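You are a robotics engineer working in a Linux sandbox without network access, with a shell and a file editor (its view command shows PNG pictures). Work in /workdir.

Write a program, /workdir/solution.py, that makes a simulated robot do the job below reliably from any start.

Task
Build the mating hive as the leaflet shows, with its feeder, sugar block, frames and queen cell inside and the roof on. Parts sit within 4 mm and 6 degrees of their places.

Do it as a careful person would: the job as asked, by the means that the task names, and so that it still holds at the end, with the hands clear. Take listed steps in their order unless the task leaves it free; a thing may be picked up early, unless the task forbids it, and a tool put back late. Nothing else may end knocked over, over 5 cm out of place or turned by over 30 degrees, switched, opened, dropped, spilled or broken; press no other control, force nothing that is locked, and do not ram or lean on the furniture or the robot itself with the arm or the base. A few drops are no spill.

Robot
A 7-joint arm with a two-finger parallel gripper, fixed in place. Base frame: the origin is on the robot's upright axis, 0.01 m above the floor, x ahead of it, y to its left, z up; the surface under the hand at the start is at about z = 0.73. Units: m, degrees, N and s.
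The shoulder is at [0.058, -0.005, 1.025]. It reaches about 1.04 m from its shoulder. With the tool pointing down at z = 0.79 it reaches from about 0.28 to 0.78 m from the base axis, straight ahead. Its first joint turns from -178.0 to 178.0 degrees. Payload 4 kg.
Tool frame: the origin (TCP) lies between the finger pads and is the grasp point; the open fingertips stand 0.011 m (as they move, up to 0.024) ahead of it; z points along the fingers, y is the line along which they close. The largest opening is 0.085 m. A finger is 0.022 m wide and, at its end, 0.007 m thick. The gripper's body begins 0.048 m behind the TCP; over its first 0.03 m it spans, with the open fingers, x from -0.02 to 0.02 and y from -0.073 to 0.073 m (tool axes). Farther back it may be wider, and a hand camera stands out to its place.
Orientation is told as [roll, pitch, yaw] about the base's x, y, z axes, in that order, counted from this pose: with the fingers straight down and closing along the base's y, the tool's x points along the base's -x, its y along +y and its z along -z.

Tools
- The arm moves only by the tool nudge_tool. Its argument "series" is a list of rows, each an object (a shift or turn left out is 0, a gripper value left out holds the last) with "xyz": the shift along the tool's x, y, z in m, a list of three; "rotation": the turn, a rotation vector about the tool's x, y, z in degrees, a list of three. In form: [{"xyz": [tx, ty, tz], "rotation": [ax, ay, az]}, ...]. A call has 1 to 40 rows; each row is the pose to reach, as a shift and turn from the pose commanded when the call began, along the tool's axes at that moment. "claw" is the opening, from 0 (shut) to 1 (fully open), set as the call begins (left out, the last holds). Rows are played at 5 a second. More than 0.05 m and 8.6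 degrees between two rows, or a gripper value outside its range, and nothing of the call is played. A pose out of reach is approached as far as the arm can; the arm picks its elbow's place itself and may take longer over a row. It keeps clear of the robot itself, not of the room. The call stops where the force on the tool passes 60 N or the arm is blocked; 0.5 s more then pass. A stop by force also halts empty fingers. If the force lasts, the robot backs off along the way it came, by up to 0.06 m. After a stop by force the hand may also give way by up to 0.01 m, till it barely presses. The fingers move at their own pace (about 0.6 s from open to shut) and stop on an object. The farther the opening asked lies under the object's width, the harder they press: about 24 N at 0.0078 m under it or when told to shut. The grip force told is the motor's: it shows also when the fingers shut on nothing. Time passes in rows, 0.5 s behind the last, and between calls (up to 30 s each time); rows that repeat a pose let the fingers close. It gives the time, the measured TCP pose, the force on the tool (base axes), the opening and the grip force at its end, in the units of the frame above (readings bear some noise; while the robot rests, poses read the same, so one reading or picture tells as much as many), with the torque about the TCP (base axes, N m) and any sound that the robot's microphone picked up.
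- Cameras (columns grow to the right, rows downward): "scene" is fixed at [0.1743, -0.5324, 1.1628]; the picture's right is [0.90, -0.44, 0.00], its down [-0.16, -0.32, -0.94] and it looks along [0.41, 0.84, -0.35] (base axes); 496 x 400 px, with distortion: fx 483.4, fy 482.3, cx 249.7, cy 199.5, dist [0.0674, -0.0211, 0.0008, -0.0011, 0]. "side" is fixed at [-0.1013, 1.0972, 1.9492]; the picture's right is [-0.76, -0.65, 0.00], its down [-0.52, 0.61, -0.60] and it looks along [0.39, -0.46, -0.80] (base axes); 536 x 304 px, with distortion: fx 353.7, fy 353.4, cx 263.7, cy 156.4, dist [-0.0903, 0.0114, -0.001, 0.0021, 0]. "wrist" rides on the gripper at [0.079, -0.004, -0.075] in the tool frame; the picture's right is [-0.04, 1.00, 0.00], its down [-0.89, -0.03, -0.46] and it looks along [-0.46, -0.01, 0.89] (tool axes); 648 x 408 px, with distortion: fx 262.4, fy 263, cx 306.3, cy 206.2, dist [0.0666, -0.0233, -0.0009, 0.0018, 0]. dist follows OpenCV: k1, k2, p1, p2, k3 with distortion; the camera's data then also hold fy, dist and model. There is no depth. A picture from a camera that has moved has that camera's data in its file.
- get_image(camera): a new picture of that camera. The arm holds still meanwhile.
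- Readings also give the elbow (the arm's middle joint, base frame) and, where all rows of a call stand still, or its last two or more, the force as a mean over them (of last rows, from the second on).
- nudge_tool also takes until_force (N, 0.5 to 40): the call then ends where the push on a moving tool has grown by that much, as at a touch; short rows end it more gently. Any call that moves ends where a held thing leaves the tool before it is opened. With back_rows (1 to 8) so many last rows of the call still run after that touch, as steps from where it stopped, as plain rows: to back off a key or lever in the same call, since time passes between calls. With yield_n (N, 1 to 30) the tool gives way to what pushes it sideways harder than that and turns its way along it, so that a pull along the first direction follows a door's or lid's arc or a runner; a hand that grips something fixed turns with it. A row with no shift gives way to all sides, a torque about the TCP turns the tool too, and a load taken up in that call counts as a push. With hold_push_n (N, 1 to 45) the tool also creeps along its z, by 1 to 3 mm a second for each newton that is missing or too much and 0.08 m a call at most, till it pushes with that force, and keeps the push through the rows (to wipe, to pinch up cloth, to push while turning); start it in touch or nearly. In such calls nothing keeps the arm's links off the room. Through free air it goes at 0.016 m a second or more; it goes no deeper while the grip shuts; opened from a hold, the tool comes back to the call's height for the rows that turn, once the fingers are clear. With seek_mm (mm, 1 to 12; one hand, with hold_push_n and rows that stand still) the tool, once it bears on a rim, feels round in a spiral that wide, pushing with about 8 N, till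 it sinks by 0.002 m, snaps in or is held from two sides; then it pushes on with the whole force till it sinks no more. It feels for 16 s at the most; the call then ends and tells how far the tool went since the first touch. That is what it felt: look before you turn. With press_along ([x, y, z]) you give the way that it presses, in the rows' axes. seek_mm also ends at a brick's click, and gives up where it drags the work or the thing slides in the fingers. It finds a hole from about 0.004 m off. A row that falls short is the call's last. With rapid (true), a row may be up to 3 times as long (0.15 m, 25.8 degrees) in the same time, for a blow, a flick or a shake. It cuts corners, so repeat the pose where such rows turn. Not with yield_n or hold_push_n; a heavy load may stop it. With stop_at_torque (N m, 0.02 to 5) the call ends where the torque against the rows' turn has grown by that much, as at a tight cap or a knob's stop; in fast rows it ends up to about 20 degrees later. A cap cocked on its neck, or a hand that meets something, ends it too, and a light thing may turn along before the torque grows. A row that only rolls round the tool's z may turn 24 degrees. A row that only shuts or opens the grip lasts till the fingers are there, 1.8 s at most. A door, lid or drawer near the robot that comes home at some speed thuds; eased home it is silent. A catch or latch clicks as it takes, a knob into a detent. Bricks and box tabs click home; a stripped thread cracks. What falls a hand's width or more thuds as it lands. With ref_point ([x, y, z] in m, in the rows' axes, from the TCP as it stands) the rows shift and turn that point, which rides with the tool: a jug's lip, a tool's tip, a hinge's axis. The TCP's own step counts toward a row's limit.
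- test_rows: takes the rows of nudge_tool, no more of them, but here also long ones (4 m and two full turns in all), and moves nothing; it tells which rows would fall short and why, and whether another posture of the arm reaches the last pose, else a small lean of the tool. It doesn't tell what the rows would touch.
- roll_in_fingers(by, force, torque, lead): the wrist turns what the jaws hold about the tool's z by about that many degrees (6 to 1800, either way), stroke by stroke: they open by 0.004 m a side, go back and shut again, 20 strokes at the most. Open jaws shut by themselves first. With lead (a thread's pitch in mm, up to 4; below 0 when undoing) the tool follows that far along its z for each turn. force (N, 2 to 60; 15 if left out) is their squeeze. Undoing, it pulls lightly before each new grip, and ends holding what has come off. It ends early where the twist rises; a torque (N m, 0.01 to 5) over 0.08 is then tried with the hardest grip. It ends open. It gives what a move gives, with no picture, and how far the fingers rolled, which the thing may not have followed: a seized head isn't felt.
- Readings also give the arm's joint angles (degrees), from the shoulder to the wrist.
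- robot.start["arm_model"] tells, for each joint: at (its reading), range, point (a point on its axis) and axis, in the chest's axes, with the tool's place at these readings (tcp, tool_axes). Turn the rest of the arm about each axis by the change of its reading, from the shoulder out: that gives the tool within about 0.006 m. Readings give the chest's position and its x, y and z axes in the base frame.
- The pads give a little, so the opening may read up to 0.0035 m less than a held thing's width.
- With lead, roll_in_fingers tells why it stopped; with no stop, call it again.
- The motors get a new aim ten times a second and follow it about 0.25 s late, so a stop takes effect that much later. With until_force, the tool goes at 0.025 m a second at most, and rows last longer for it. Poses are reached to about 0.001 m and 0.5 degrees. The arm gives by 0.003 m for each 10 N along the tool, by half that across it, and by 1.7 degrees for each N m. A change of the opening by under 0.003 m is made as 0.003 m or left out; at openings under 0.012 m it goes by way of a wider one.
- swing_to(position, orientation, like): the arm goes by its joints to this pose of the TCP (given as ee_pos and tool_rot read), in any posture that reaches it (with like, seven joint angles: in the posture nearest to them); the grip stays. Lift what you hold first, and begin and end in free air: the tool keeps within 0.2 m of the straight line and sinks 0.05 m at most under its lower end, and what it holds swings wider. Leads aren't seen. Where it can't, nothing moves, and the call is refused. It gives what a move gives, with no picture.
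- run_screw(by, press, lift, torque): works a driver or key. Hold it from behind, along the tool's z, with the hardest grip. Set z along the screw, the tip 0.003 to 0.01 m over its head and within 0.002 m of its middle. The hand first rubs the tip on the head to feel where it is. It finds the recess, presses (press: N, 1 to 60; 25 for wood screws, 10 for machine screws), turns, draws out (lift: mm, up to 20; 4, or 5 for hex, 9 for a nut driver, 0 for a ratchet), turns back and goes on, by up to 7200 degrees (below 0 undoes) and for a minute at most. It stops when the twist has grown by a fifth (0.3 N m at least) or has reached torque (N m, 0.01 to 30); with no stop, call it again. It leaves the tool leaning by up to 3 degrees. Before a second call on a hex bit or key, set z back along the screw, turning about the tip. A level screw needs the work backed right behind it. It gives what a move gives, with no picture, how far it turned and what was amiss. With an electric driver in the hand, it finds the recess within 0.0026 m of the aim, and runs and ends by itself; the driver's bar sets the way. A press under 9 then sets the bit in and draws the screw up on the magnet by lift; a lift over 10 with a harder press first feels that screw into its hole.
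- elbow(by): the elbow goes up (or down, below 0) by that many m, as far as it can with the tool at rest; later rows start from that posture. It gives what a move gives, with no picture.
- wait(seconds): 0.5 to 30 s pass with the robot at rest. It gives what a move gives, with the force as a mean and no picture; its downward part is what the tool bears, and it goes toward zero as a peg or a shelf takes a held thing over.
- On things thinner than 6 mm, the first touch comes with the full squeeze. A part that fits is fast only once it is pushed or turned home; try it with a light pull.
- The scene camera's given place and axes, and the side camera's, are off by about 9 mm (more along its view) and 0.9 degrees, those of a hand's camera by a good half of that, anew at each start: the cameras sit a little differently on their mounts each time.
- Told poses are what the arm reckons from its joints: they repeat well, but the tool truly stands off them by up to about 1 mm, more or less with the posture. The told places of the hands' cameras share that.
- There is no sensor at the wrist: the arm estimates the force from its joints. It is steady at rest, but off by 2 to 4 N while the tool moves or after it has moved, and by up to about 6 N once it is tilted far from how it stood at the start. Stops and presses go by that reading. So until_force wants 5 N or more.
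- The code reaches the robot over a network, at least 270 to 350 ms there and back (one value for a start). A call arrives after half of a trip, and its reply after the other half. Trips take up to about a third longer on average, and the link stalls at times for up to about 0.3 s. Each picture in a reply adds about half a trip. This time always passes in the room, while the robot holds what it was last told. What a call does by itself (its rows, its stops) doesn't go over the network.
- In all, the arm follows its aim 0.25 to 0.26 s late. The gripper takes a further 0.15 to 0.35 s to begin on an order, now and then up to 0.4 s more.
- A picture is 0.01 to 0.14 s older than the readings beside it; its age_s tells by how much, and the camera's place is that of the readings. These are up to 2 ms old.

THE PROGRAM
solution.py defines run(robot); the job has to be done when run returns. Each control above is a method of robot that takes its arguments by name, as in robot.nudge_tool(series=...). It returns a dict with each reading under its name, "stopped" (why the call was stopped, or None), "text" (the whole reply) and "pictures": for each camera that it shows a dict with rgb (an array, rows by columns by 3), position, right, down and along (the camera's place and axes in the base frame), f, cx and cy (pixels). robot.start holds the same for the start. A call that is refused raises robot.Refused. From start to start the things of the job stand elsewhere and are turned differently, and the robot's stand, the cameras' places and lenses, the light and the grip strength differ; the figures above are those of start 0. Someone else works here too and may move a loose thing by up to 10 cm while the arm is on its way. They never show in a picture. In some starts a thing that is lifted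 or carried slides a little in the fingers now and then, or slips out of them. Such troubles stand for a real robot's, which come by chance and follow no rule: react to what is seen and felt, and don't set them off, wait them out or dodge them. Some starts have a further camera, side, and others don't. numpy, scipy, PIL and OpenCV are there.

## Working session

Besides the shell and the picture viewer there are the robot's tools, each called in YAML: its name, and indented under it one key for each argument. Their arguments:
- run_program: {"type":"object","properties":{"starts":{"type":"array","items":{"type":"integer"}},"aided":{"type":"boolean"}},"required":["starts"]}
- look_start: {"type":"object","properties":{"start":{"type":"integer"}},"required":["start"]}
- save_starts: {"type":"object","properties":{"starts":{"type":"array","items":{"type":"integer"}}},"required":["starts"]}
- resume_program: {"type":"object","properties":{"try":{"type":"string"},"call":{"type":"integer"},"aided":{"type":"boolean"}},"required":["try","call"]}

Start 0 reads:
t: 0.0
ee_pos: [0.5353, 0.0932, 0.9952]
tool_rot: [0.0, 0.0, 0.1]
wrist_force: [0.0, 0.0, 0.0]
moment: [0.0, 0.0, 0.0]
gripper_width: 0.0852
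grasp_force: 0.0
joint angles: [-20.1, 36.6, -55.4, 80.6, 30.1, 78.3, 144.1]
elbow: [0.2889, -0.0918, 1.3658]
chest position: [0.0, -0.0001, 1.0247]
chest axes: [[1.0, 0.0004, 0.0], [-0.0004, 1.0, 0.0], [0.0, 0.0, 1.0]]
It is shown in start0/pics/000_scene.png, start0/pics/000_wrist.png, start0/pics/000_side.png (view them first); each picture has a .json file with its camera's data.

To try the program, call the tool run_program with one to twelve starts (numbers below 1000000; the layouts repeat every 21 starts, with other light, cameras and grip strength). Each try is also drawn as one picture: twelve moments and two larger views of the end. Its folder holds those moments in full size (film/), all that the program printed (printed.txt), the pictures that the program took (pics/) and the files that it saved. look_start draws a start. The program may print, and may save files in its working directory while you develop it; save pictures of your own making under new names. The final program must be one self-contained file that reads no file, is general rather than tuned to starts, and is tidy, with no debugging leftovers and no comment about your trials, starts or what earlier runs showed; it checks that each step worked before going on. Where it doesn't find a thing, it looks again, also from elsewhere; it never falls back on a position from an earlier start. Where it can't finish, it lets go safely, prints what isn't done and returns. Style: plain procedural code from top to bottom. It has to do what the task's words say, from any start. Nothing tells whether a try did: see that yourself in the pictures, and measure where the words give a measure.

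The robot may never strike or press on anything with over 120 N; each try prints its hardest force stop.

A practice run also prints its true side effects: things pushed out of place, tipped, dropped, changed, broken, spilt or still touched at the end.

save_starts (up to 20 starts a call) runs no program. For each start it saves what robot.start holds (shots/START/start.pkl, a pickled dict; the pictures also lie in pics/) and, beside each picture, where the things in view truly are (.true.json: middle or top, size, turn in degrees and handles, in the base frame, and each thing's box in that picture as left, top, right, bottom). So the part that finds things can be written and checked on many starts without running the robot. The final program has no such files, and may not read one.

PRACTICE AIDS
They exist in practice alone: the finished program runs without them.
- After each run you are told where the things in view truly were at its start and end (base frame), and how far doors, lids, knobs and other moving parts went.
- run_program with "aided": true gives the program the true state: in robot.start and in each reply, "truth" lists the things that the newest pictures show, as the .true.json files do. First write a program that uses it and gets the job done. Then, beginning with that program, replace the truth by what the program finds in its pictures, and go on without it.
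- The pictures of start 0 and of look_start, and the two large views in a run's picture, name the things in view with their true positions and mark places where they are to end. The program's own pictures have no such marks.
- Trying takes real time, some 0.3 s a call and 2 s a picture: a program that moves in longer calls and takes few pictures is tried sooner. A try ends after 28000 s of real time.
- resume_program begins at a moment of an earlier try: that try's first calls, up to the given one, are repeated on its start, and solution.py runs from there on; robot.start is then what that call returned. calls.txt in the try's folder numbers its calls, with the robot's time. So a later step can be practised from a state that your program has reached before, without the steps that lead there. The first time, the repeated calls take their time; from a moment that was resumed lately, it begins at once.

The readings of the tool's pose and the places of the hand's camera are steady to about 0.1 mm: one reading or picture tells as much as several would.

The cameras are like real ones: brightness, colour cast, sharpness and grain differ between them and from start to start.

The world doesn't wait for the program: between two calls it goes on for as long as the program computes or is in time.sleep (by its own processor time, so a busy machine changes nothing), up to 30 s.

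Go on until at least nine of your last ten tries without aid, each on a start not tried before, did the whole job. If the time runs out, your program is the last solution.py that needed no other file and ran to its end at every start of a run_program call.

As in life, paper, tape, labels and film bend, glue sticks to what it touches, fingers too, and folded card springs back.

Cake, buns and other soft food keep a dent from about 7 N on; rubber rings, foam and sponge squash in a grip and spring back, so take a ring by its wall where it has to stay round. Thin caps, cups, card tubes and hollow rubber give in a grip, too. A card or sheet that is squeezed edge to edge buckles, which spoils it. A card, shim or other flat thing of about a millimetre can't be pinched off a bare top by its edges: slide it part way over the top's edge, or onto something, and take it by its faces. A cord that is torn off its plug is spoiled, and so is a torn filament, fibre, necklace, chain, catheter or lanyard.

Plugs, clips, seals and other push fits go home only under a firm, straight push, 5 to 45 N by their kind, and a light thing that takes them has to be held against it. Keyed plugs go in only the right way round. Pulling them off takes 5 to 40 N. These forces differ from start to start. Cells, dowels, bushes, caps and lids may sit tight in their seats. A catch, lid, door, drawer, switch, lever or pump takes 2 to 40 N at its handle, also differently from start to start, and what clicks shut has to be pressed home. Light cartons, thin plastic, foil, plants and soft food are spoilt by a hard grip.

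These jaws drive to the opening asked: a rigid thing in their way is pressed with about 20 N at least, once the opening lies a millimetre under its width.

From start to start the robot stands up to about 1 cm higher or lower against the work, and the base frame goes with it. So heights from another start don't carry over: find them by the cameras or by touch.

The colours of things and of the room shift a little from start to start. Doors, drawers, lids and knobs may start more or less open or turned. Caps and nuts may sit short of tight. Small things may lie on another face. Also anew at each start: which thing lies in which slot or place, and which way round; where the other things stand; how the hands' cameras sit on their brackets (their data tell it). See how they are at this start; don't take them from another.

```bash
cd /workdir; ls -laR . | head -50; cat start0/pics/*.json; nproc; free -g; python3 -c "import cv2, scipy, numpy; print(cv2.__version__, scipy.__version__, numpy.__version__)"; pip list 2>/dev/null
```

```text
.:
total 16
drwxr-xr-x  4 agent agent 4096 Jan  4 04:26 .
drwxr-xr-x 22 root  root  4096 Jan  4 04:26 ..
drwxr-xr-x  2 agent agent 4096 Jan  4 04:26 pics
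drwxr-xr-x  3 agent agent 4096 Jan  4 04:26 start0

./pics:
total 8
drwxr-xr-x 2 agent agent 4096 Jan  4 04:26 .
drwxr-xr-x 4 agent agent 4096 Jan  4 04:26 ..

./start0:
total 12
drwxr-xr-x 3 agent agent 4096 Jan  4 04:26 .
drwxr-xr-x 4 agent agent 4096 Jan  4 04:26 ..
drwxr-xr-x 2 agent agent 4096 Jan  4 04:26 pics

./start0/pics:
total 1032
drwxr-xr-x 2 agent agent   4096 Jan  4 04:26 .
drwxr-xr-x 3 agent agent   4096 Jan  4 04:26 ..
-rw-r--r-- 1 agent agent    277 Jan  1  1970 000_scene.json
-rw-r--r-- 1 agent agent 345873 Jan  1  1970 000_scene.png
-rw-r--r-- 1 agent agent    276 Jan  1  1970 000_side.json
-rw-r--r-- 1 agent agent 293262 Jan  1  1970 000_side.png
-rw-r--r-- 1 agent agent    278 Jan  1  1970 000_wrist.json
-rw-r--r-- 1 agent agent 390871 Jan  1  1970 000_wrist.png
{"position": [0.1743, -0.5324, 1.1628], "right": [0.8976, -0.4408, 0.0], "down": [-0.1562, -0.318, -0.9351], "along": [0.4122, 0.8394, -0.3543], "f": 483.4, "cx": 249.7, "cy": 199.5, "fy": 482.3, "dist": [0.0674, -0.0211, 0.0008, -0.0011, 0], "model": "radial", "age_s": 0.105}{"position": [-0.1013, 1.0972, 1.9492], "right": [-0.7633, -0.646, 0.0], "down": [-0.5155, 0.609, -0.6028], "along": [0.3895, -0.4602, -0.7979], "f": 353.7, "cx": 263.7, "cy": 156.4, "fy": 353.4, "dist": [-0.0903, 0.0114, -0.001, 0.0021, 0], "model": "radial", "age_s": 0.103}{"position": [0.4567, 0.0901, 1.0706], "right": [0.0344, 0.9994, 0.0037], "down": [0.8859, -0.0323, 0.4628], "along": [0.4626, -0.0126, -0.8865], "f": 262.4, "cx": 306.3, "cy": 206.2, "fy": 263.0, "dist": [0.0666, -0.0233, -0.0009, 0.0018, 0], "model": "radial", "age_s": 0.118}2
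               total        used        free      shared  buff/cache   available
Mem:               3           0           3           0           0           3
Swap:              0           0           0
4.12.0 1.16.1 2.3.5
```

View /workdir/start0/pics/000_scene.png

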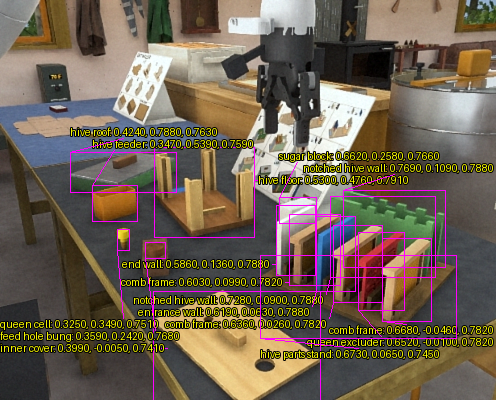

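View /workdir/start0/pics/000_wrist.png

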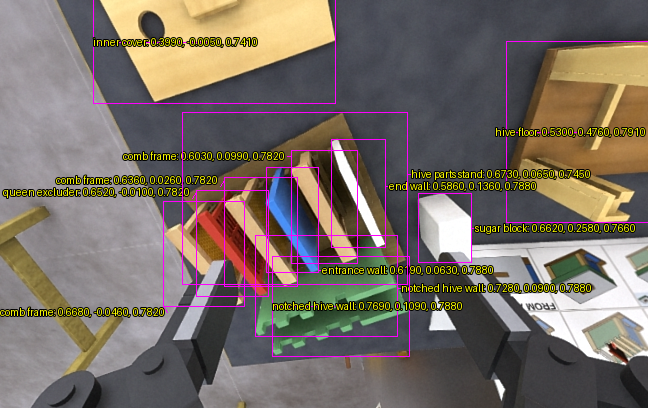

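View /workdir/start0/pics/000_side.png

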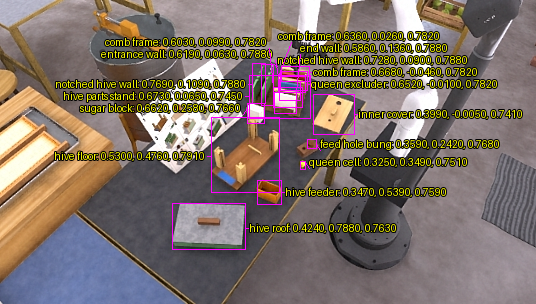

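save_starts:
  starts: [0,1,2,3,4,5,6,7,8,9,10,11,12,13,14,15,16,17,18,19]

```text
shots/0: start.pkl, pics/000_scene.true.json, pics/000_wrist.true.json, pics/000_side.true.json
shots/1: start.pkl, pics/000_scene.true.json, pics/000_wrist.true.json, pics/000_side.true.json
shots/2: start.pkl, pics/000_scene.true.json, pics/000_wrist.true.json, pics/000_side.true.json
shots/3: start.pkl, pics/000_scene.true.json, pics/000_wrist.true.json, pics/000_side.true.json
shots/4: start.pkl, pics/000_scene.true.json, pics/000_wrist.true.json, pics/000_side.true.json
shots/5: start.pkl, pics/000_scene.true.json, pics/000_wrist.true.json, pics/000_side.true.json
shots/6: start.pkl, pics/000_scene.true.json, pics/000_wrist.true.json, pics/000_side.true.json
shots/7: start.pkl, pics/000_scene.true.json, pics/000_wrist.true.json, pics/000_side.true.json
shots/8: start.pkl, pics/000_scene.true.json, pics/000_wrist.true.json, pics/000_side.true.json
shots/9: start.pkl, pics/000_scene.true.json, pics/000_wrist.true.json, pics/000_side.true.json
shots/10: start.pkl, pics/000_scene.true.json, pics/000_wrist.true.json, pics/000_side.true.json
shots/11: start.pkl, pics/000_scene.true.json, pics/000_wrist.true.json, pics/000_side.true.json
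shots/12: start.pkl, pics/000_scene.true.json, pics/000_wrist.true.json, pics/000_side.true.json
shots/13: start.pkl, pics/000_scene.true.json, pics/000_wrist.true.json, pics/000_side.true.json
shots/14: start.pkl, pics/000_scene.true.json, pics/000_wrist.true.json, pics/000_side.true.json
shots/15: start.pkl, pics/000_scene.true.json, pics/000_wrist.true.json, pics/000_side.true.json
shots/16: start.pkl, pics/000_scene.true.json, pics/000_wrist.true.json, pics/000_side.true.json
shots/17: start.pkl, pics/000_scene.true.json, pics/000_wrist.true.json, pics/000_side.true.json
shots/18: start.pkl, pics/000_scene.true.json, pics/000_wrist.true.json, pics/000_side.true.json
shots/19: start.pkl, pics/000_scene.true.json, pics/000_wrist.true.json, pics/000_side.true.json
```

save_starts:
  starts: [20]

```text
shots/20: start.pkl, pics/000_scene.true.json, pics/000_wrist.true.json, pics/000_side.true.json
```

```bash
cd /workdir; ls shots/0 shots/0/pics; for c in scene wrist side; do cat shots/0/pics/000_$c.true.json; echo; done; python3 -c "
import pickle
d=pickle.load(open('shots/0/start.pkl','rb'))
for k,v in d.items():
    if k=='pictures':
        for c,p in v.items(): print(c,{a:(b if a!='rgb' else b.shape) for a,b in p.items()})
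    else: print(k,v)
"
```

```text
shots/0:
pics
start.pkl

shots/0/pics:
000_scene.json
000_scene.png
000_scene.true.json
000_side.json
000_side.png
000_side.true.json
000_wrist.json
000_wrist.png
000_wrist.true.json
{"time_s": 0.0, "things": [{"name": "hive floor", "centre": [0.53, 0.476, 0.791], "size": [0.268, 0.146, 0.122], "yaw": -89.0, "tilt": 0, "foot_top_z": [0.73, 0.852], "box": [154, 147, 254, 237]}, {"name": "notched hive wall", "centre": [0.728, 0.09, 0.788], "size": [0.191, 0.009, 0.1], "yaw": 114.0, "tilt": 0, "foot_top_z": [0.738, 0.838], "box": [330, 196, 435, 277]}, {"name": "notched hive wall", "centre": [0.769, 0.109, 0.788], "size": [0.191, 0.009, 0.1], "yaw": 114.0, "tilt": 0, "foot_top_z": [0.738, 0.838], "box": [343, 190, 445, 267]}, {"name": "entrance wall", "centre": [0.619, 0.063, 0.788], "size": [0.009, 0.101, 0.1], "yaw": 114.0, "tilt": 0, "foot_top_z": [0.738, 0.838], "box": [316, 216, 355, 291]}, {"name": "end wall", "centre": [0.586, 0.136, 0.788], "size": [0.009, 0.101, 0.1], "yaw": 114.0, "tilt": 0, "foot_top_z": [0.738, 0.838], "box": [276, 205, 315, 275]}, {"name": "comb frame", "centre": [0.603, 0.099, 0.782], "size": [0.018, 0.129, 0.088], "yaw": 114.0, "tilt": 0, "foot_top_z": [0.738, 0.826], "box": [289, 214, 340, 285]}, {"name": "comb frame", "centre": [0.636, 0.026, 0.782], "size": [0.018, 0.129, 0.088], "yaw": 114.0, "tilt": 0, "foot_top_z": [0.738, 0.826], "box": [333, 225, 382, 302]}, {"name": "comb frame", "centre": [0.668, -0.046, 0.782], "size": [0.018, 0.129, 0.088], "yaw": 114.0, "tilt": 0, "foot_top_z": [0.738, 0.826], "box": [382, 238, 431, 321]}, {"name": "queen excluder", "centre": [0.652, -0.01, 0.782], "size": [0.012, 0.129, 0.088], "yaw": 114.0, "tilt": 0, "foot_top_z": [0.738, 0.826], "box": [358, 232, 404, 310]},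 {"name": "hive feeder", "centre": [0.347, 0.539, 0.759], "size": [0.047, 0.085, 0.058], "yaw": -75.0, "tilt": 0, "foot_top_z": [0.73, 0.788], "box": [92, 185, 137, 221]}, {"name": "sugar block", "centre": [0.662, 0.258, 0.766], "size": [0.037, 0.072, 0.072], "yaw": 103.0, "tilt": 0, "foot_top_z": [0.73, 0.802], "box": [279, 197, 316, 223]}, {"name": "inner cover", "centre": [0.399, -0.005, 0.741], "size": [0.218, 0.128, 0.022], "yaw": -77.0, "tilt": 0, "foot_top_z": [0.73, 0.752], "box": [153, 291, 320, 401]}, {"name": "queen cell", "centre": [0.325, 0.349, 0.751], "size": [0.021, 0.021, 0.042], "yaw": -125.0, "tilt": 0, "foot_top_z": [0.73, 0.772], "box": [117, 229, 129, 250]}, {"name": "feed hole bung", "centre": [0.359, 0.242, 0.768], "size": [0.034, 0.034, 0.02], "yaw": 13.0, "tilt": 0, "foot_top_z": [0.758, 0.778], "box": [145, 242, 165, 258]}, {"name": "hive roof", "centre": [0.424, 0.788, 0.763], "size": [0.249, 0.159, 0.065], "yaw": -142.0, "tilt": 0, "foot_top_z": [0.73, 0.795], "box": [70, 152, 176, 192]}, {"name": "hive parts stand", "centre": [0.673, 0.065, 0.745], "size": [0.244, 0.25, 0.03], "yaw": -66.0, "tilt": 0, "foot_top_z": [0.73, 0.76], "box": [260, 255, 456, 338]}]}
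{"time_s": 0.0, "things": [{"name": "hive floor", "centre": [0.53, 0.476, 0.791], "size": [0.268, 0.146, 0.122], "yaw": -89.0, "tilt": 0, "foot_top_z": [0.73, 0.852], "box": [506, 41, 655, 222]}, {"name": "notched hive wall", "centre": [0.728, 0.09, 0.788], "size": [0.191, 0.009, 0.1], "yaw": 114.0, "tilt": 0, "foot_top_z": [0.738, 0.838], "box": [255, 235, 397, 336]}, {"name": "notched hive wall", "centre": [0.769, 0.109, 0.788], "size": [0.191, 0.009, 0.1], "yaw": 114.0, "tilt": 0, "foot_top_z": [0.738, 0.838], "box": [272, 256, 409, 356]}, {"name": "entrance wall", "centre": [0.619, 0.063, 0.788], "size": [0.009, 0.101, 0.1], "yaw": 114.0, "tilt": 0, "foot_top_z": [0.738, 0.838], "box": [266, 167, 318, 272]}, {"name": "end wall", "centre": [0.586, 0.136, 0.788], "size": [0.009, 0.101, 0.1], "yaw": 114.0, "tilt": 0, "foot_top_z": [0.738, 0.838], "box": [331, 139, 385, 247]}, {"name": "comb frame", "centre": [0.603, 0.099, 0.782], "size": [0.018, 0.129, 0.088], "yaw": 114.0, "tilt": 0, "foot_top_z": [0.738, 0.826], "box": [291, 150, 357, 263]}, {"name": "comb frame", "centre": [0.636, 0.026, 0.782], "size": [0.018, 0.129, 0.088], "yaw": 114.0, "tilt": 0, "foot_top_z": [0.738, 0.826], "box": [224, 177, 297, 286]}, {"name": "comb frame", "centre": [0.668, -0.046, 0.782], "size": [0.018, 0.129, 0.088], "yaw": 114.0, "tilt": 0, "foot_top_z": [0.738, 0.826], "box": [163, 201, 244, 306]}, {"name": "queen excluder", "centre": [0.652, -0.01, 0.782], "size": [0.012, 0.129, 0.088], "yaw": 114.0, "tilt": 0, "foot_top_z": [0.738, 0.826], "box": [196, 190, 268, 296]}, {"name": "hive feeder", "centre": [0.347, 0.539, 0.759], "size": [0.047, 0.085, 0.058], "yaw": -75.0, "tilt": 0, "foot_top_z": [0.73, 0.788]}, {"name": "sugar block", "centre": [0.662, 0.258, 0.766], "size": [0.037, 0.072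, 0.072], "yaw": 103.0, "tilt": 0, "foot_top_z": [0.73, 0.802], "box": [418, 193, 471, 262]}, {"name": "inner cover", "centre": [0.399, -0.005, 0.741], "size": [0.218, 0.128, 0.022], "yaw": -77.0, "tilt": 0, "foot_top_z": [0.73, 0.752], "box": [93, -14, 335, 103]}, {"name": "queen cell", "centre": [0.325, 0.349, 0.751], "size": [0.021, 0.021, 0.042], "yaw": -125.0, "tilt": 0, "foot_top_z": [0.73, 0.772]}, {"name": "feed hole bung", "centre": [0.359, 0.242, 0.768], "size": [0.034, 0.034, 0.02], "yaw": 13.0, "tilt": 0, "foot_top_z": [0.758, 0.778]}, {"name": "hive roof", "centre": [0.424, 0.788, 0.763], "size": [0.249, 0.159, 0.065], "yaw": -142.0, "tilt": 0, "foot_top_z": [0.73, 0.795]}, {"name": "hive parts stand", "centre": [0.673, 0.065, 0.745], "size": [0.244, 0.25, 0.03], "yaw": -66.0, "tilt": 0, "foot_top_z": [0.73, 0.76], "box": [182, 112, 407, 284]}]}
{"time_s": 0.0, "things": [{"name": "hive floor", "centre": [0.53, 0.476, 0.791], "size": [0.268, 0.146, 0.122], "yaw": -89.0, "tilt": 0, "foot_top_z": [0.73, 0.852], "box": [211, 117, 279, 192]}, {"name": "notched hive wall", "centre": [0.728, 0.09, 0.788], "size": [0.191, 0.009, 0.1], "yaw": 114.0, "tilt": 0, "foot_top_z": [0.738, 0.838], "box": [261, 64, 273, 105]}, {"name": "notched hive wall", "centre": [0.769, 0.109, 0.788], "size": [0.191, 0.009, 0.1], "yaw": 114.0, "tilt": 0, "foot_top_z": [0.738, 0.838], "box": [252, 63, 265, 103]}, {"name": "entrance wall", "centre": [0.619, 0.063, 0.788], "size": [0.009, 0.101, 0.1], "yaw": 114.0, "tilt": 0, "foot_top_z": [0.738, 0.838], "box": [279, 81, 300, 100]}, {"name": "end wall", "centre": [0.586, 0.136, 0.788], "size": [0.009, 0.101, 0.1], "yaw": 114.0, "tilt": 0, "foot_top_z": [0.738, 0.838], "box": [274, 92, 296, 113]}, {"name": "comb frame", "centre": [0.603, 0.099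, 0.782], "size": [0.018, 0.129, 0.088], "yaw": 114.0, "tilt": 0, "foot_top_z": [0.738, 0.826], "box": [273, 87, 302, 107]}, {"name": "comb frame", "centre": [0.636, 0.026, 0.782], "size": [0.018, 0.129, 0.088], "yaw": 114.0, "tilt": 0, "foot_top_z": [0.738, 0.826], "box": [278, 76, 305, 92]}, {"name": "comb frame", "centre": [0.668, -0.046, 0.782], "size": [0.018, 0.129, 0.088], "yaw": 114.0, "tilt": 0, "foot_top_z": [0.738, 0.826], "box": [281, 66, 309, 81]}, {"name": "queen excluder", "centre": [0.652, -0.01, 0.782], "size": [0.012, 0.129, 0.088], "yaw": 114.0, "tilt": 0, "foot_top_z": [0.738, 0.826], "box": [280, 71, 307, 90]}, {"name": "hive feeder", "centre": [0.347, 0.539, 0.759], "size": [0.047, 0.085, 0.058], "yaw": -75.0, "tilt": 0, "foot_top_z": [0.73, 0.788], "box": [257, 180, 281, 204]}, {"name": "sugar block", "centre": [0.662, 0.258, 0.766], "size": [0.037, 0.072, 0.072], "yaw": 103.0, "tilt": 0, "foot_top_z": [0.73, 0.802], "box": [247, 103, 264, 123]}, {"name": "inner cover", "centre": [0.399, -0.005, 0.741], "size": [0.218, 0.128, 0.022], "yaw": -77.0, "tilt": 0, "foot_top_z": [0.73, 0.752], "box": [313, 94, 354, 134]}, {"name": "queen cell", "centre": [0.325, 0.349, 0.751], "size": [0.021, 0.021, 0.042], "yaw": -125.0, "tilt": 0, "foot_top_z": [0.73, 0.772], "box": [300, 161, 305, 169]}, {"name": "feed hole bung", "centre": [0.359, 0.242, 0.768], "size": [0.034, 0.034, 0.02], "yaw": 13.0, "tilt": 0, "foot_top_z": [0.758, 0.778], "box": [307, 139, 316, 148]}, {"name": "hive roof", "centre": [0.424, 0.788, 0.763], "size": [0.249, 0.159, 0.065], "yaw": -142.0, "tilt": 0, "foot_top_z": [0.73, 0.795], "box": [172, 203, 245, 249]}, {"name": "hive parts stand", "centre": [0.673, 0.065, 0.745], "size": [0.244, 0.25, 0.03], "yaw": -66.0, "tilt": 0, "foot_top_z":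 [0.73, 0.76], "box": [249, 75, 310, 118]}]}
stopped None
text t: 0.0
ee_pos: [0.5353, 0.0932, 0.9952]
tool_rot: [0.0, 0.0, 0.1]
wrist_force: [0.0, 0.0, 0.0]
moment: [0.0, 0.0, 0.0]
gripper_width: 0.0852
grasp_force: 0.0
joint angles: [-20.1, 36.6, -55.4, 80.6, 30.1, 78.3, 144.1]
elbow: [0.2889, -0.0918, 1.3658]
chest position: [0.0, -0.0001, 1.0247]
chest axes: [[1.0, 0.0004, 0.0], [-0.0004, 1.0, 0.0], [0.0, 0.0, 1.0]]
t 0.0
ee_pos [0.5353, 0.0932, 0.9952]
tool_rot [0.0, 0.0, 0.1]
wrist_force [0.0, 0.0, 0.0]
moment [0.0, 0.0, 0.0]
gripper_width 0.0852
grasp_force 0.0
joint angles [-20.1, 36.6, -55.4, 80.6, 30.1, 78.3, 144.1]
elbow [0.2889, -0.0918, 1.3658]
chest position [0.0, -0.0001, 1.0247]
chest axes [[1.0, 0.0004, 0.0], [-0.0004, 1.0, 0.0], [0.0, 0.0, 1.0]]
scene {'position': array([ 0.1743, -0.5324,  1.1628]), 'right': array([ 0.8976, -0.4408,  0.    ]), 'down': array([-0.1562, -0.318 , -0.9351]), 'along': array([ 0.4122,  0.8394, -0.3543]), 'f': 483.4, 'cx': 249.7, 'cy': 199.5, 'fy': 482.3, 'dist': array([ 0.0674, -0.0211,  0.0008, -0.0011,  0.    ]), 'model': 'radial', 'age_s': 0.105, 'rgb': (400, 496, 3)}
wrist {'position': array([0.4567, 0.0901, 1.0706]), 'right': array([0.0344, 0.9994, 0.0037]), 'down': array([ 0.8859, -0.0323,  0.4628]), 'along': array([ 0.4626, -0.0126, -0.8865]), 'f': 262.4, 'cx': 306.3, 'cy': 206.2, 'fy': 263.0, 'dist': array([ 0.0666, -0.0233, -0.0009,  0.0018,  0.    ]), 'model': 'radial', 'age_s': 0.118, 'rgb': (408, 648, 3)}
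side {'position': array([-0.1013,  1.0972,  1.9492]), 'right': array([-0.7633, -0.646 ,  0.    ]), 'down': array([-0.5155,  0.609 , -0.6028]), 'along': array([ 0.3895, -0.4602, -0.7979]), 'f': 353.7, 'cx': 263.7, 'cy': 156.4, 'fy': 353.4, 'dist': array([-0.0903,  0.0114, -0.001 ,  0.0021,  0.    ]), 'model': 'radial', 'age_s': 0.103, 'rgb': (304, 536, 3)}
arm_model {'at': [-20.13, 36.62, -55.39, 80.61, 30.09, 78.27, 144.14], 'range': [[-175.0, 175.0], [-126.0, 126.0], [-175.0, 175.0], [2.0, 145.0], [-175.0, 175.0], [-117.0, 117.0], [-175.0, 175.0]], 'point': [[0.06, 0.0, -0.1284], [0.0581, -0.005, 0.0], [0.1738, -0.0542, 0.1689], [0.2889, -0.0926, 0.3409], [0.4515, 0.0319, 0.3016], [0.5354, 0.0929, 0.2801], [0.5353, 0.093, 0.1126]], 'axis': [[0.0, 0.0, 1.0], [0.3442, 0.9389, 0.0], [-0.56, 0.2053, -0.8026], [-0.4248, 0.7606, 0.4909], [-0.7932, -0.5741, 0.2032], [-0.5863, 0.8101, 0.0], [-0.0001, 0.0, 1.0]], 'slides': [False, False, False, False, False, False, False], 'tcp': [0.5353, 0.093, -0.0294], 'tool_axes': [[-1.0, -0.0006, -0.0001], [-0.0006, 1.0, 0.0], [0.0001, 0.0, -1.0]]}
```

```bash
cd /workdir; mkdir -p v; cat > tl.py <<'E'
import cv2, numpy as np, pickle, json, glob, os, sys
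def sheet(files, cols, out, scale=1.0, labels=None):
    ims=[cv2.imread(f) if isinstance(f,str) else f for f in files]
    ims=[cv2.resize(i,None,fx=scale,fy=scale,interpolation=cv2.INTER_CUBIC) for i in ims]
    h=max(i.shape[0] for i in ims); w=max(i.shape[1] for i in ims)
    rows=(len(ims)+cols-1)//cols
    S=np.zeros((rows*h,cols*w,3),np.uint8)
    for k,i in enumerate(ims):
        r,c=divmod(k,cols); S[r*h:r*h+i.shape[0],c*w:c*w+i.shape[1]]=i
        cv2.putText(S,str(labels[k] if labels else k),(c*w+4,r*h+18),0,0.6,(0,0,255),2)
    cv2.imwrite(out,S)
E
python3 -c "
from tl import *
sheet([f'shots/{i}/pics/000_scene.png' for i in range(12)],4,'v/a.png')
sheet([f'shots/{i}/pics/000_scene.png' for i in range(12,21)],3,'v/b.png',labels=range(12,21))
sheet([f'shots/0/pics/000_scene.png'],1,'v/c.png',3)
for i in range(21):
    print('--',i, pickle.load(open(f'shots/{i}/start.pkl','rb'))['ee_pos'])
    for t in json.load(open(f'shots/{i}/pics/000_scene.true.json'))['things']:
        if i<3 or t['name'] in ('hive floor','hive parts stand'): print('  ',t['name'],t['centre'],t['size'],t['yaw'],t['foot_top_z'])
"
```

```text
-- 0 [0.5353, 0.0932, 0.9952]
   hive floor [0.53, 0.476, 0.791] [0.268, 0.146, 0.122] -89.0 [0.73, 0.852]
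   notched hive wall [0.728, 0.09, 0.788] [0.191, 0.009, 0.1] 114.0 [0.738, 0.838]
   notched hive wall [0.769, 0.109, 0.788] [0.191, 0.009, 0.1] 114.0 [0.738, 0.838]
   entrance wall [0.619, 0.063, 0.788] [0.009, 0.101, 0.1] 114.0 [0.738, 0.838]
   end wall [0.586, 0.136, 0.788] [0.009, 0.101, 0.1] 114.0 [0.738, 0.838]
   comb frame [0.603, 0.099, 0.782] [0.018, 0.129, 0.088] 114.0 [0.738, 0.826]
   comb frame [0.636, 0.026, 0.782] [0.018, 0.129, 0.088] 114.0 [0.738, 0.826]
   comb frame [0.668, -0.046, 0.782] [0.018, 0.129, 0.088] 114.0 [0.738, 0.826]
   queen excluder [0.652, -0.01, 0.782] [0.012, 0.129, 0.088] 114.0 [0.738, 0.826]
   hive feeder [0.347, 0.539, 0.759] [0.047, 0.085, 0.058] -75.0 [0.73, 0.788]
   sugar block [0.662, 0.258, 0.766] [0.037, 0.072, 0.072] 103.0 [0.73, 0.802]
   inner cover [0.399, -0.005, 0.741] [0.218, 0.128, 0.022] -77.0 [0.73, 0.752]
   queen cell [0.325, 0.349, 0.751] [0.021, 0.021, 0.042] -125.0 [0.73, 0.772]
   feed hole bung [0.359, 0.242, 0.768] [0.034, 0.034, 0.02] 13.0 [0.758, 0.778]
   hive roof [0.424, 0.788, 0.763] [0.249, 0.159, 0.065] -142.0 [0.73, 0.795]
   hive parts stand [0.673, 0.065, 0.745] [0.244, 0.25, 0.03] -66.0 [0.73, 0.76]
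-- 1 [0.4135, 0.1206, 1.0063]
   hive floor [0.661, -0.024, 0.793] [0.268, 0.146, 0.122] 46.0 [0.732, 0.854]
   notched hive wall [0.737, 0.261, 0.79] [0.191, 0.009, 0.1] 70.0 [0.74, 0.84]
   notched hive wall [0.779, 0.246, 0.79] [0.191, 0.009, 0.1] 70.0 [0.74, 0.84]
   entrance wall [0.64, 0.318, 0.79] [0.009, 0.101, 0.1] 70.0 [0.74, 0.84]
   end wall [0.668, 0.393, 0.79] [0.009, 0.101, 0.1] 70.0 [0.74, 0.84]
   comb frame [0.654, 0.356, 0.784] [0.018, 0.129, 0.088] 70.0 [0.74, 0.827]
   comb frame [0.626, 0.281, 0.784] [0.018, 0.129, 0.088] 70.0 [0.74, 0.827]
   comb frame [0.599, 0.206, 0.784] [0.018, 0.129, 0.088] 70.0 [0.74, 0.827]
   queen excluder [0.613, 0.243, 0.784] [0.012, 0.129, 0.088] 70.0 [0.74, 0.827]
   hive feeder [0.432, -0.117, 0.761] [0.047, 0.085, 0.058] -146.0 [0.732, 0.79]
   sugar block [0.498, 0.152, 0.768] [0.037, 0.072, 0.072] 157.0 [0.732, 0.804]
   inner cover [0.465, -0.305, 0.743] [0.218, 0.128, 0.022] -79.0 [0.732, 0.754]
   queen cell [0.389, 0.097, 0.753] [0.021, 0.021, 0.042] -112.0 [0.732, 0.774]
   feed hole bung [0.428, 0.013, 0.77] [0.034, 0.034, 0.02] -57.0 [0.76, 0.78]
   hive roof [0.686, -0.321, 0.764] [0.249, 0.159, 0.065] -178.0 [0.732, 0.797]
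   plug block [0.429, 0.031, 0.749] [0.084, 0.044, 0.034] -93.0 [0.732, 0.766]
-- 2 [0.4955, 0.0058, 1.0814]
   hive floor [0.652, -0.083, 0.805] [0.268, 0.146, 0.122] 83.0 [0.744, 0.866]
   notched hive wall [0.717, 0.19, 0.802] [0.191, 0.009, 0.1] 83.0 [0.752, 0.852]
   notched hive wall [0.762, 0.184, 0.802] [0.191, 0.009, 0.1] -96.0 [0.752, 0.852]
   entrance wall [0.611, 0.223, 0.802] [0.009, 0.101, 0.1] 83.0 [0.752, 0.852]
   end wall [0.621, 0.302, 0.802] [0.009, 0.101, 0.1] 83.0 [0.752, 0.852]
   comb frame [0.616, 0.263, 0.796] [0.018, 0.129, 0.088] 83.0 [0.752, 0.839]
   comb frame [0.606, 0.183, 0.796] [0.018, 0.129, 0.088] 83.0 [0.752, 0.839]
   comb frame [0.596, 0.104, 0.796] [0.018, 0.129, 0.088] 83.0 [0.752, 0.839]
   queen excluder [0.601, 0.144, 0.796] [0.012, 0.129, 0.088] -99.0 [0.752, 0.839]
   hive feeder [0.472, -0.057, 0.773] [0.047, 0.085, 0.058] -103.0 [0.744, 0.802]
   sugar block [0.411, -0.135, 0.78] [0.037, 0.072, 0.072] -2.0 [0.744, 0.816]
   inner cover [0.48, -0.406, 0.755] [0.218, 0.128, 0.022] 92.0 [0.744, 0.766]
   queen cell [0.447, 0.046, 0.765] [0.021, 0.021, 0.042] -39.0 [0.744, 0.786]
   feed hole bung [0.491, -0.254, 0.782] [0.034, 0.034, 0.02] -103.0 [0.772, 0.792]
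   hive roof [0.67, -0.463, 0.776] [0.249, 0.159, 0.065] -81.0 [0.744, 0.809]
   plug block [0.488, -0.236, 0.761] [0.084, 0.044, 0.034] -83.0 [0.744, 0.778]
-- 3 [0.2571, 0.3813, 1.0244]
   hive floor [0.639, 0.014, 0.794] [0.268, 0.146, 0.122] -60.0 [0.733, 0.855]
   hive parts stand [0.571, 0.353, 0.748] [0.244, 0.25, 0.03] -77.0 [0.733, 0.763]
-- 4 [0.3474, -0.2336, 1.0918]
   hive floor [0.623, 0.014, 0.807] [0.268, 0.146, 0.122] -82.0 [0.746, 0.868]
-- 5 [0.4222, 0.182, 1.0848]
   hive floor [0.763, -0.026, 0.794] [0.268, 0.146, 0.122] 90.0 [0.733, 0.855]
-- 6 [0.3591, 0.2604, 1.0775]
   hive floor [0.409, 0.405, 0.804] [0.268, 0.146, 0.122] -25.0 [0.743, 0.865]
-- 7 [0.5224, 0.1497, 0.9917]
   hive floor [0.709, -0.097, 0.793] [0.268, 0.146, 0.122] -105.0 [0.732, 0.854]
   hive parts stand [0.744, 0.222, 0.747] [0.244, 0.25, 0.03] -101.0 [0.732, 0.762]
-- 8 [0.4141, 0.1998, 1.063]
   hive floor [0.561, 0.195, 0.801] [0.268, 0.146, 0.122] -163.0 [0.74, 0.862]
-- 9 [0.4588, 0.1252, 1.0652]
   hive floor [0.678, 0.019, 0.808] [0.268, 0.146, 0.122] -78.0 [0.747, 0.869]
-- 10 [0.459, -0.0282, 1.042]
   hive floor [0.686, -0.102, 0.797] [0.268, 0.146, 0.122] -101.0 [0.736, 0.858]
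-- 11 [0.4819, 0.0227, 1.0335]
   hive floor [0.77, 0.056, 0.796] [0.268, 0.146, 0.122] -177.0 [0.735, 0.857]
-- 12 [0.3259, 0.2982, 1.0572]
   hive floor [0.658, 0.107, 0.798] [0.268, 0.146, 0.122] 118.0 [0.737, 0.859]
-- 13 [0.2356, 0.4101, 1.0865]
   hive floor [0.629, 0.121, 0.794] [0.268, 0.146, 0.122] -83.0 [0.733, 0.855]
-- 14 [0.4465, -0.1102, 1.0777]
   hive floor [0.617, -0.24, 0.801] [0.268, 0.146, 0.122] 169.0 [0.74, 0.862]
-- 15 [0.3804, 0.1958, 1.0724]
   hive floor [0.75, -0.137, 0.793] [0.268, 0.146, 0.122] 83.0 [0.732, 0.854]
-- 16 [0.3937, 0.2379, 1.109]
   hive floor [0.628, -0.073, 0.803] [0.268, 0.146, 0.122] -68.0 [0.742, 0.864]
   hive parts stand [0.518, 0.238, 0.757] [0.244, 0.25, 0.03] -85.0 [0.742, 0.772]
-- 17 [0.4914, -0.2313, 1.0583]
   hive floor [0.578, -0.234, 0.809] [0.268, 0.146, 0.122] -111.0 [0.748, 0.87]
-- 18 [0.3413, 0.3079, 1.0107]
   hive floor [0.644, 0.052, 0.808] [0.268, 0.146, 0.122] -166.0 [0.747, 0.869]
-- 19 [0.4456, 0.1143, 1.0283]
   hive floor [0.74, -0.093, 0.807] [0.268, 0.146, 0.122] 99.0 [0.746, 0.868]
   hive parts stand [0.755, 0.208, 0.761] [0.244, 0.25, 0.03] -93.0 [0.746, 0.776]
-- 20 [0.4253, 0.1735, 1.0589]
   hive floor [0.619, -0.239, 0.808] [0.268, 0.146, 0.122] -110.0 [0.747, 0.869]
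   hive parts stand [0.693, 0.072, 0.762] [0.244, 0.25, 0.03] -91.0 [0.747, 0.777]
```

View /workdir/v/a.png

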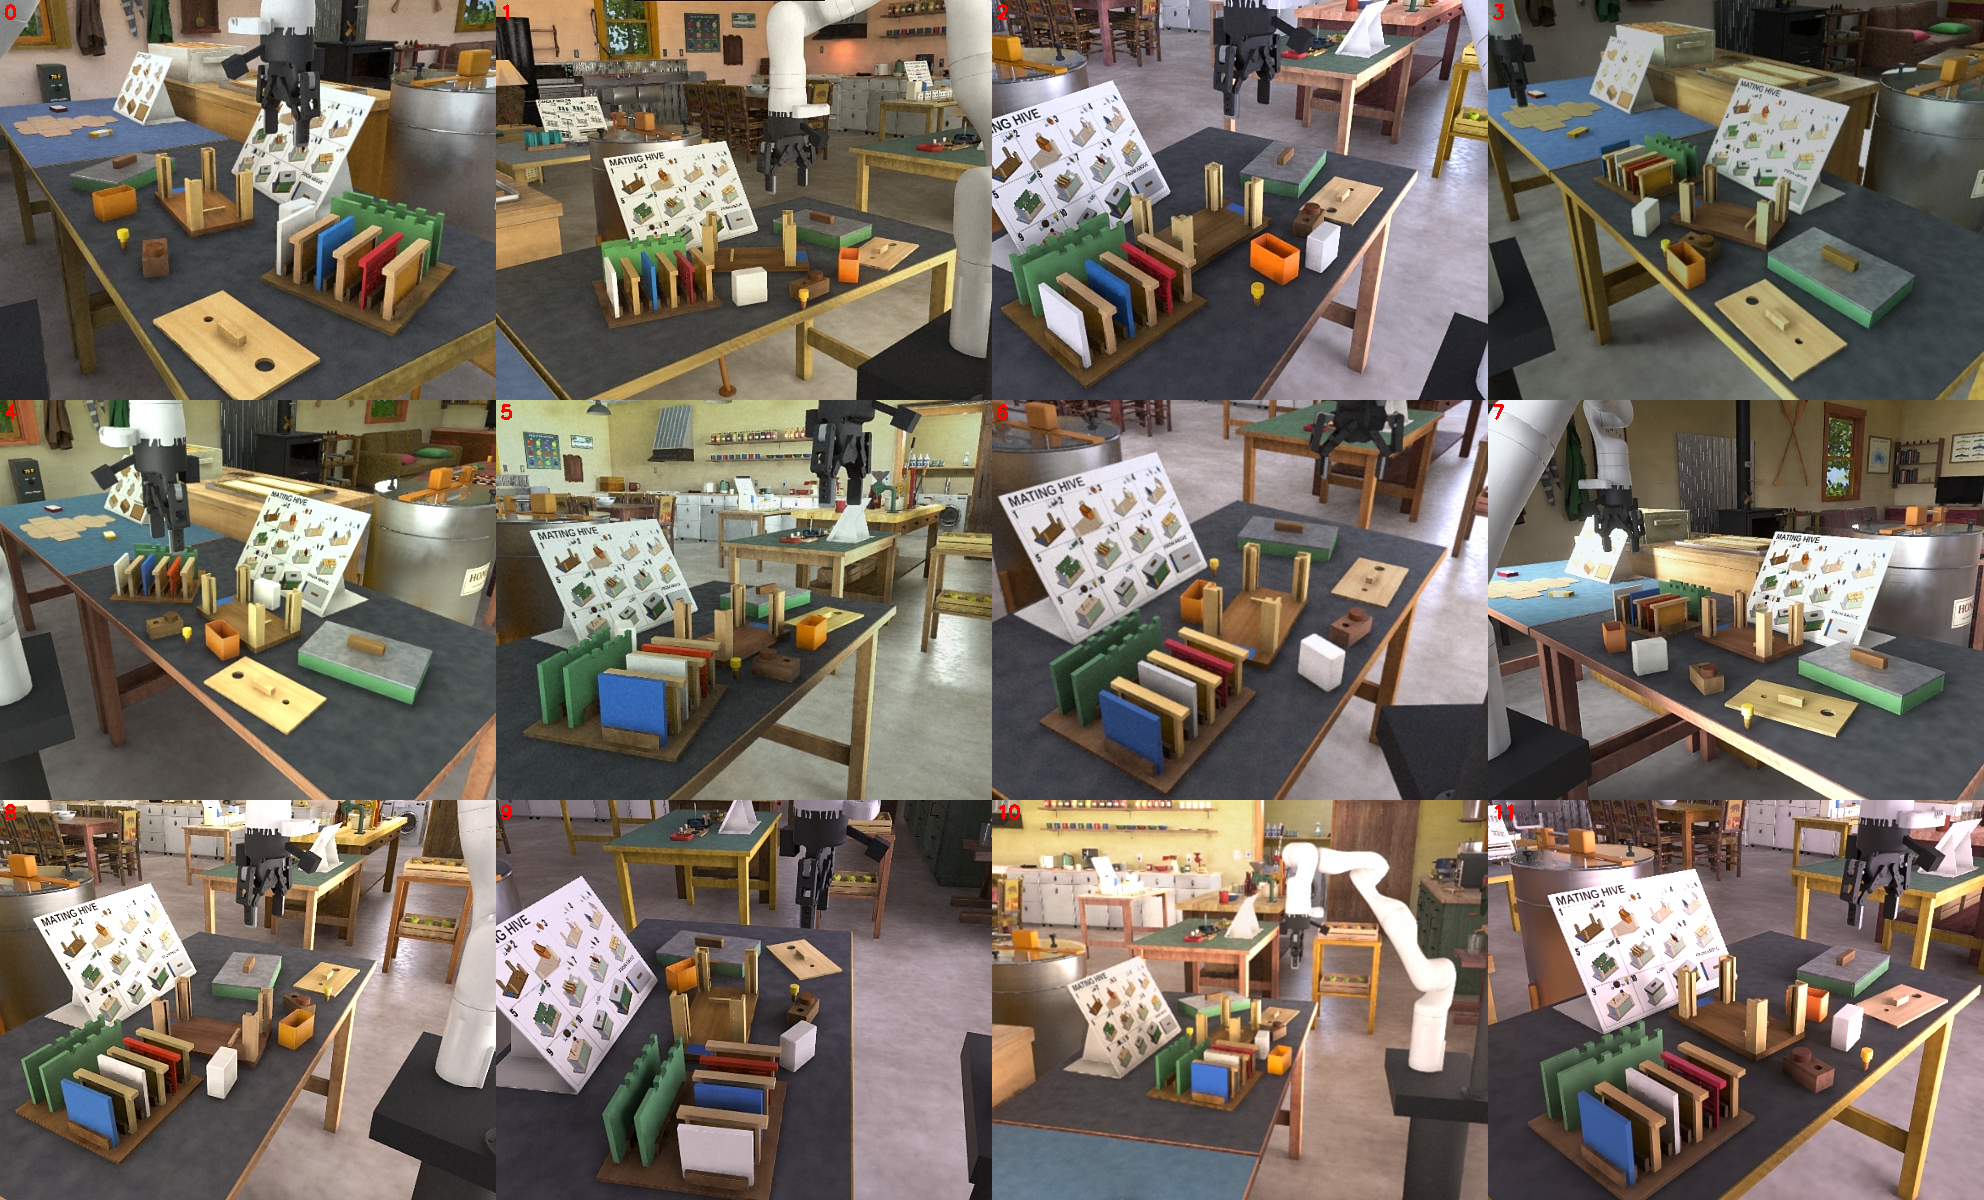

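View /workdir/v/c.png

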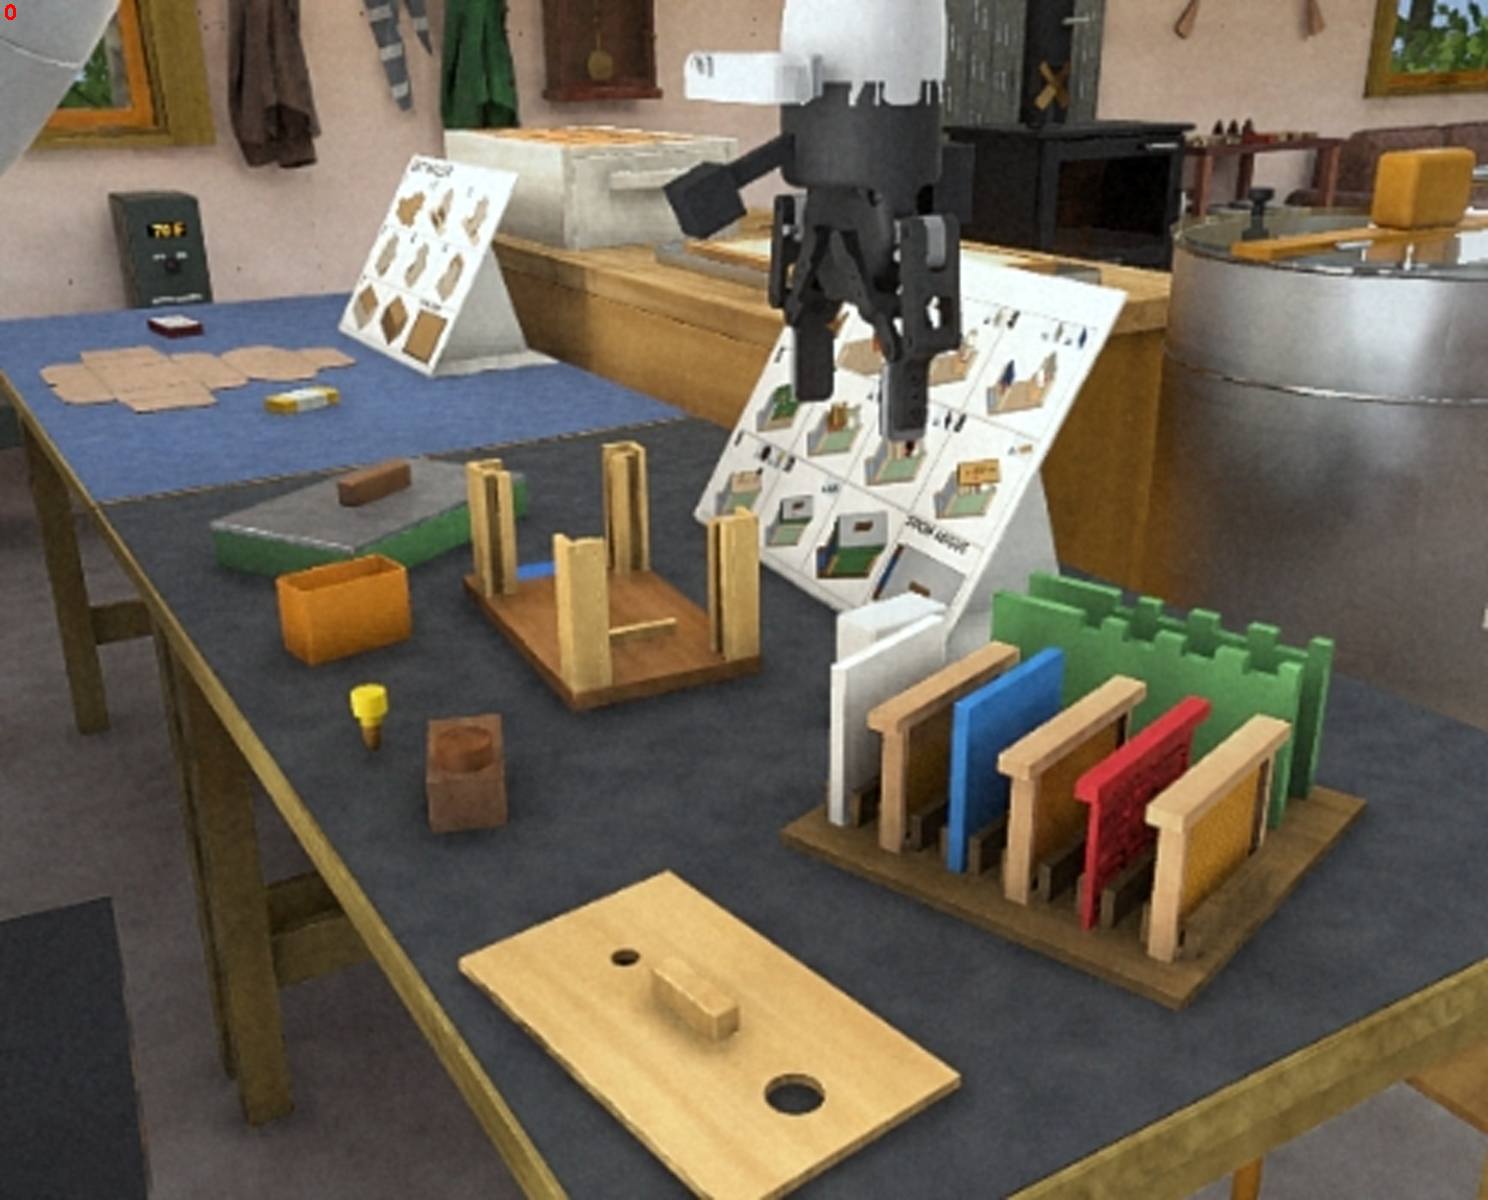

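View /workdir/v/b.png

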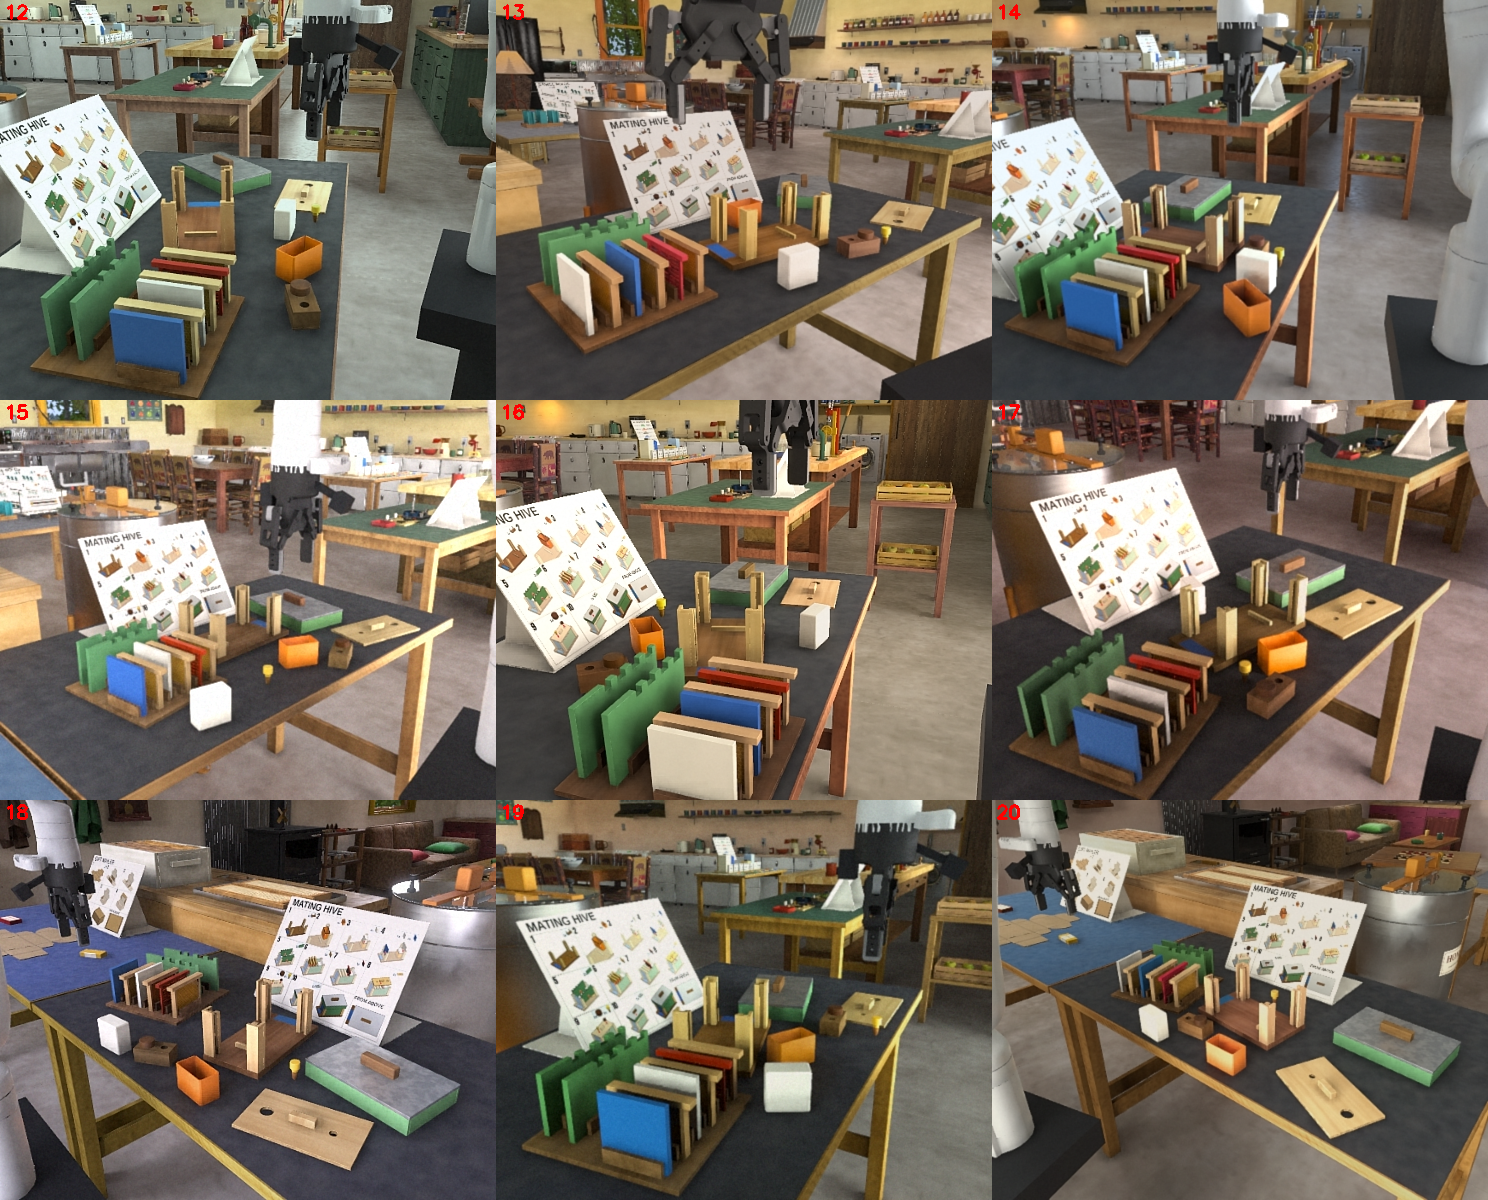

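look_start:
  start: 6

```text
t: 0.0
ee_pos: [0.3591, 0.2604, 1.0775]
tool_rot: [0.0, 0.0, 0.0]
wrist_force: [0.0, 0.0, 0.0]
moment: [0.0, 0.0, 0.0]
gripper_width: 0.0852
grasp_force: 0.0
joint angles: [32.0, 12.3, -11.2, 86.9, 2.4, 81.0, 136.7]
elbow: [0.1378, 0.042, 1.4361]
chest position: [0.0001, -0.0, 1.0248]
chest axes: [[1.0, -0.0002, 0.0], [0.0002, 1.0, 0.0], [0.0, 0.0, 1.0]]
pictures: runs/003_start6/pics/000_scene.png, runs/003_start6/pics/000_wrist.png, runs/003_start6/pics/000_side.png
```

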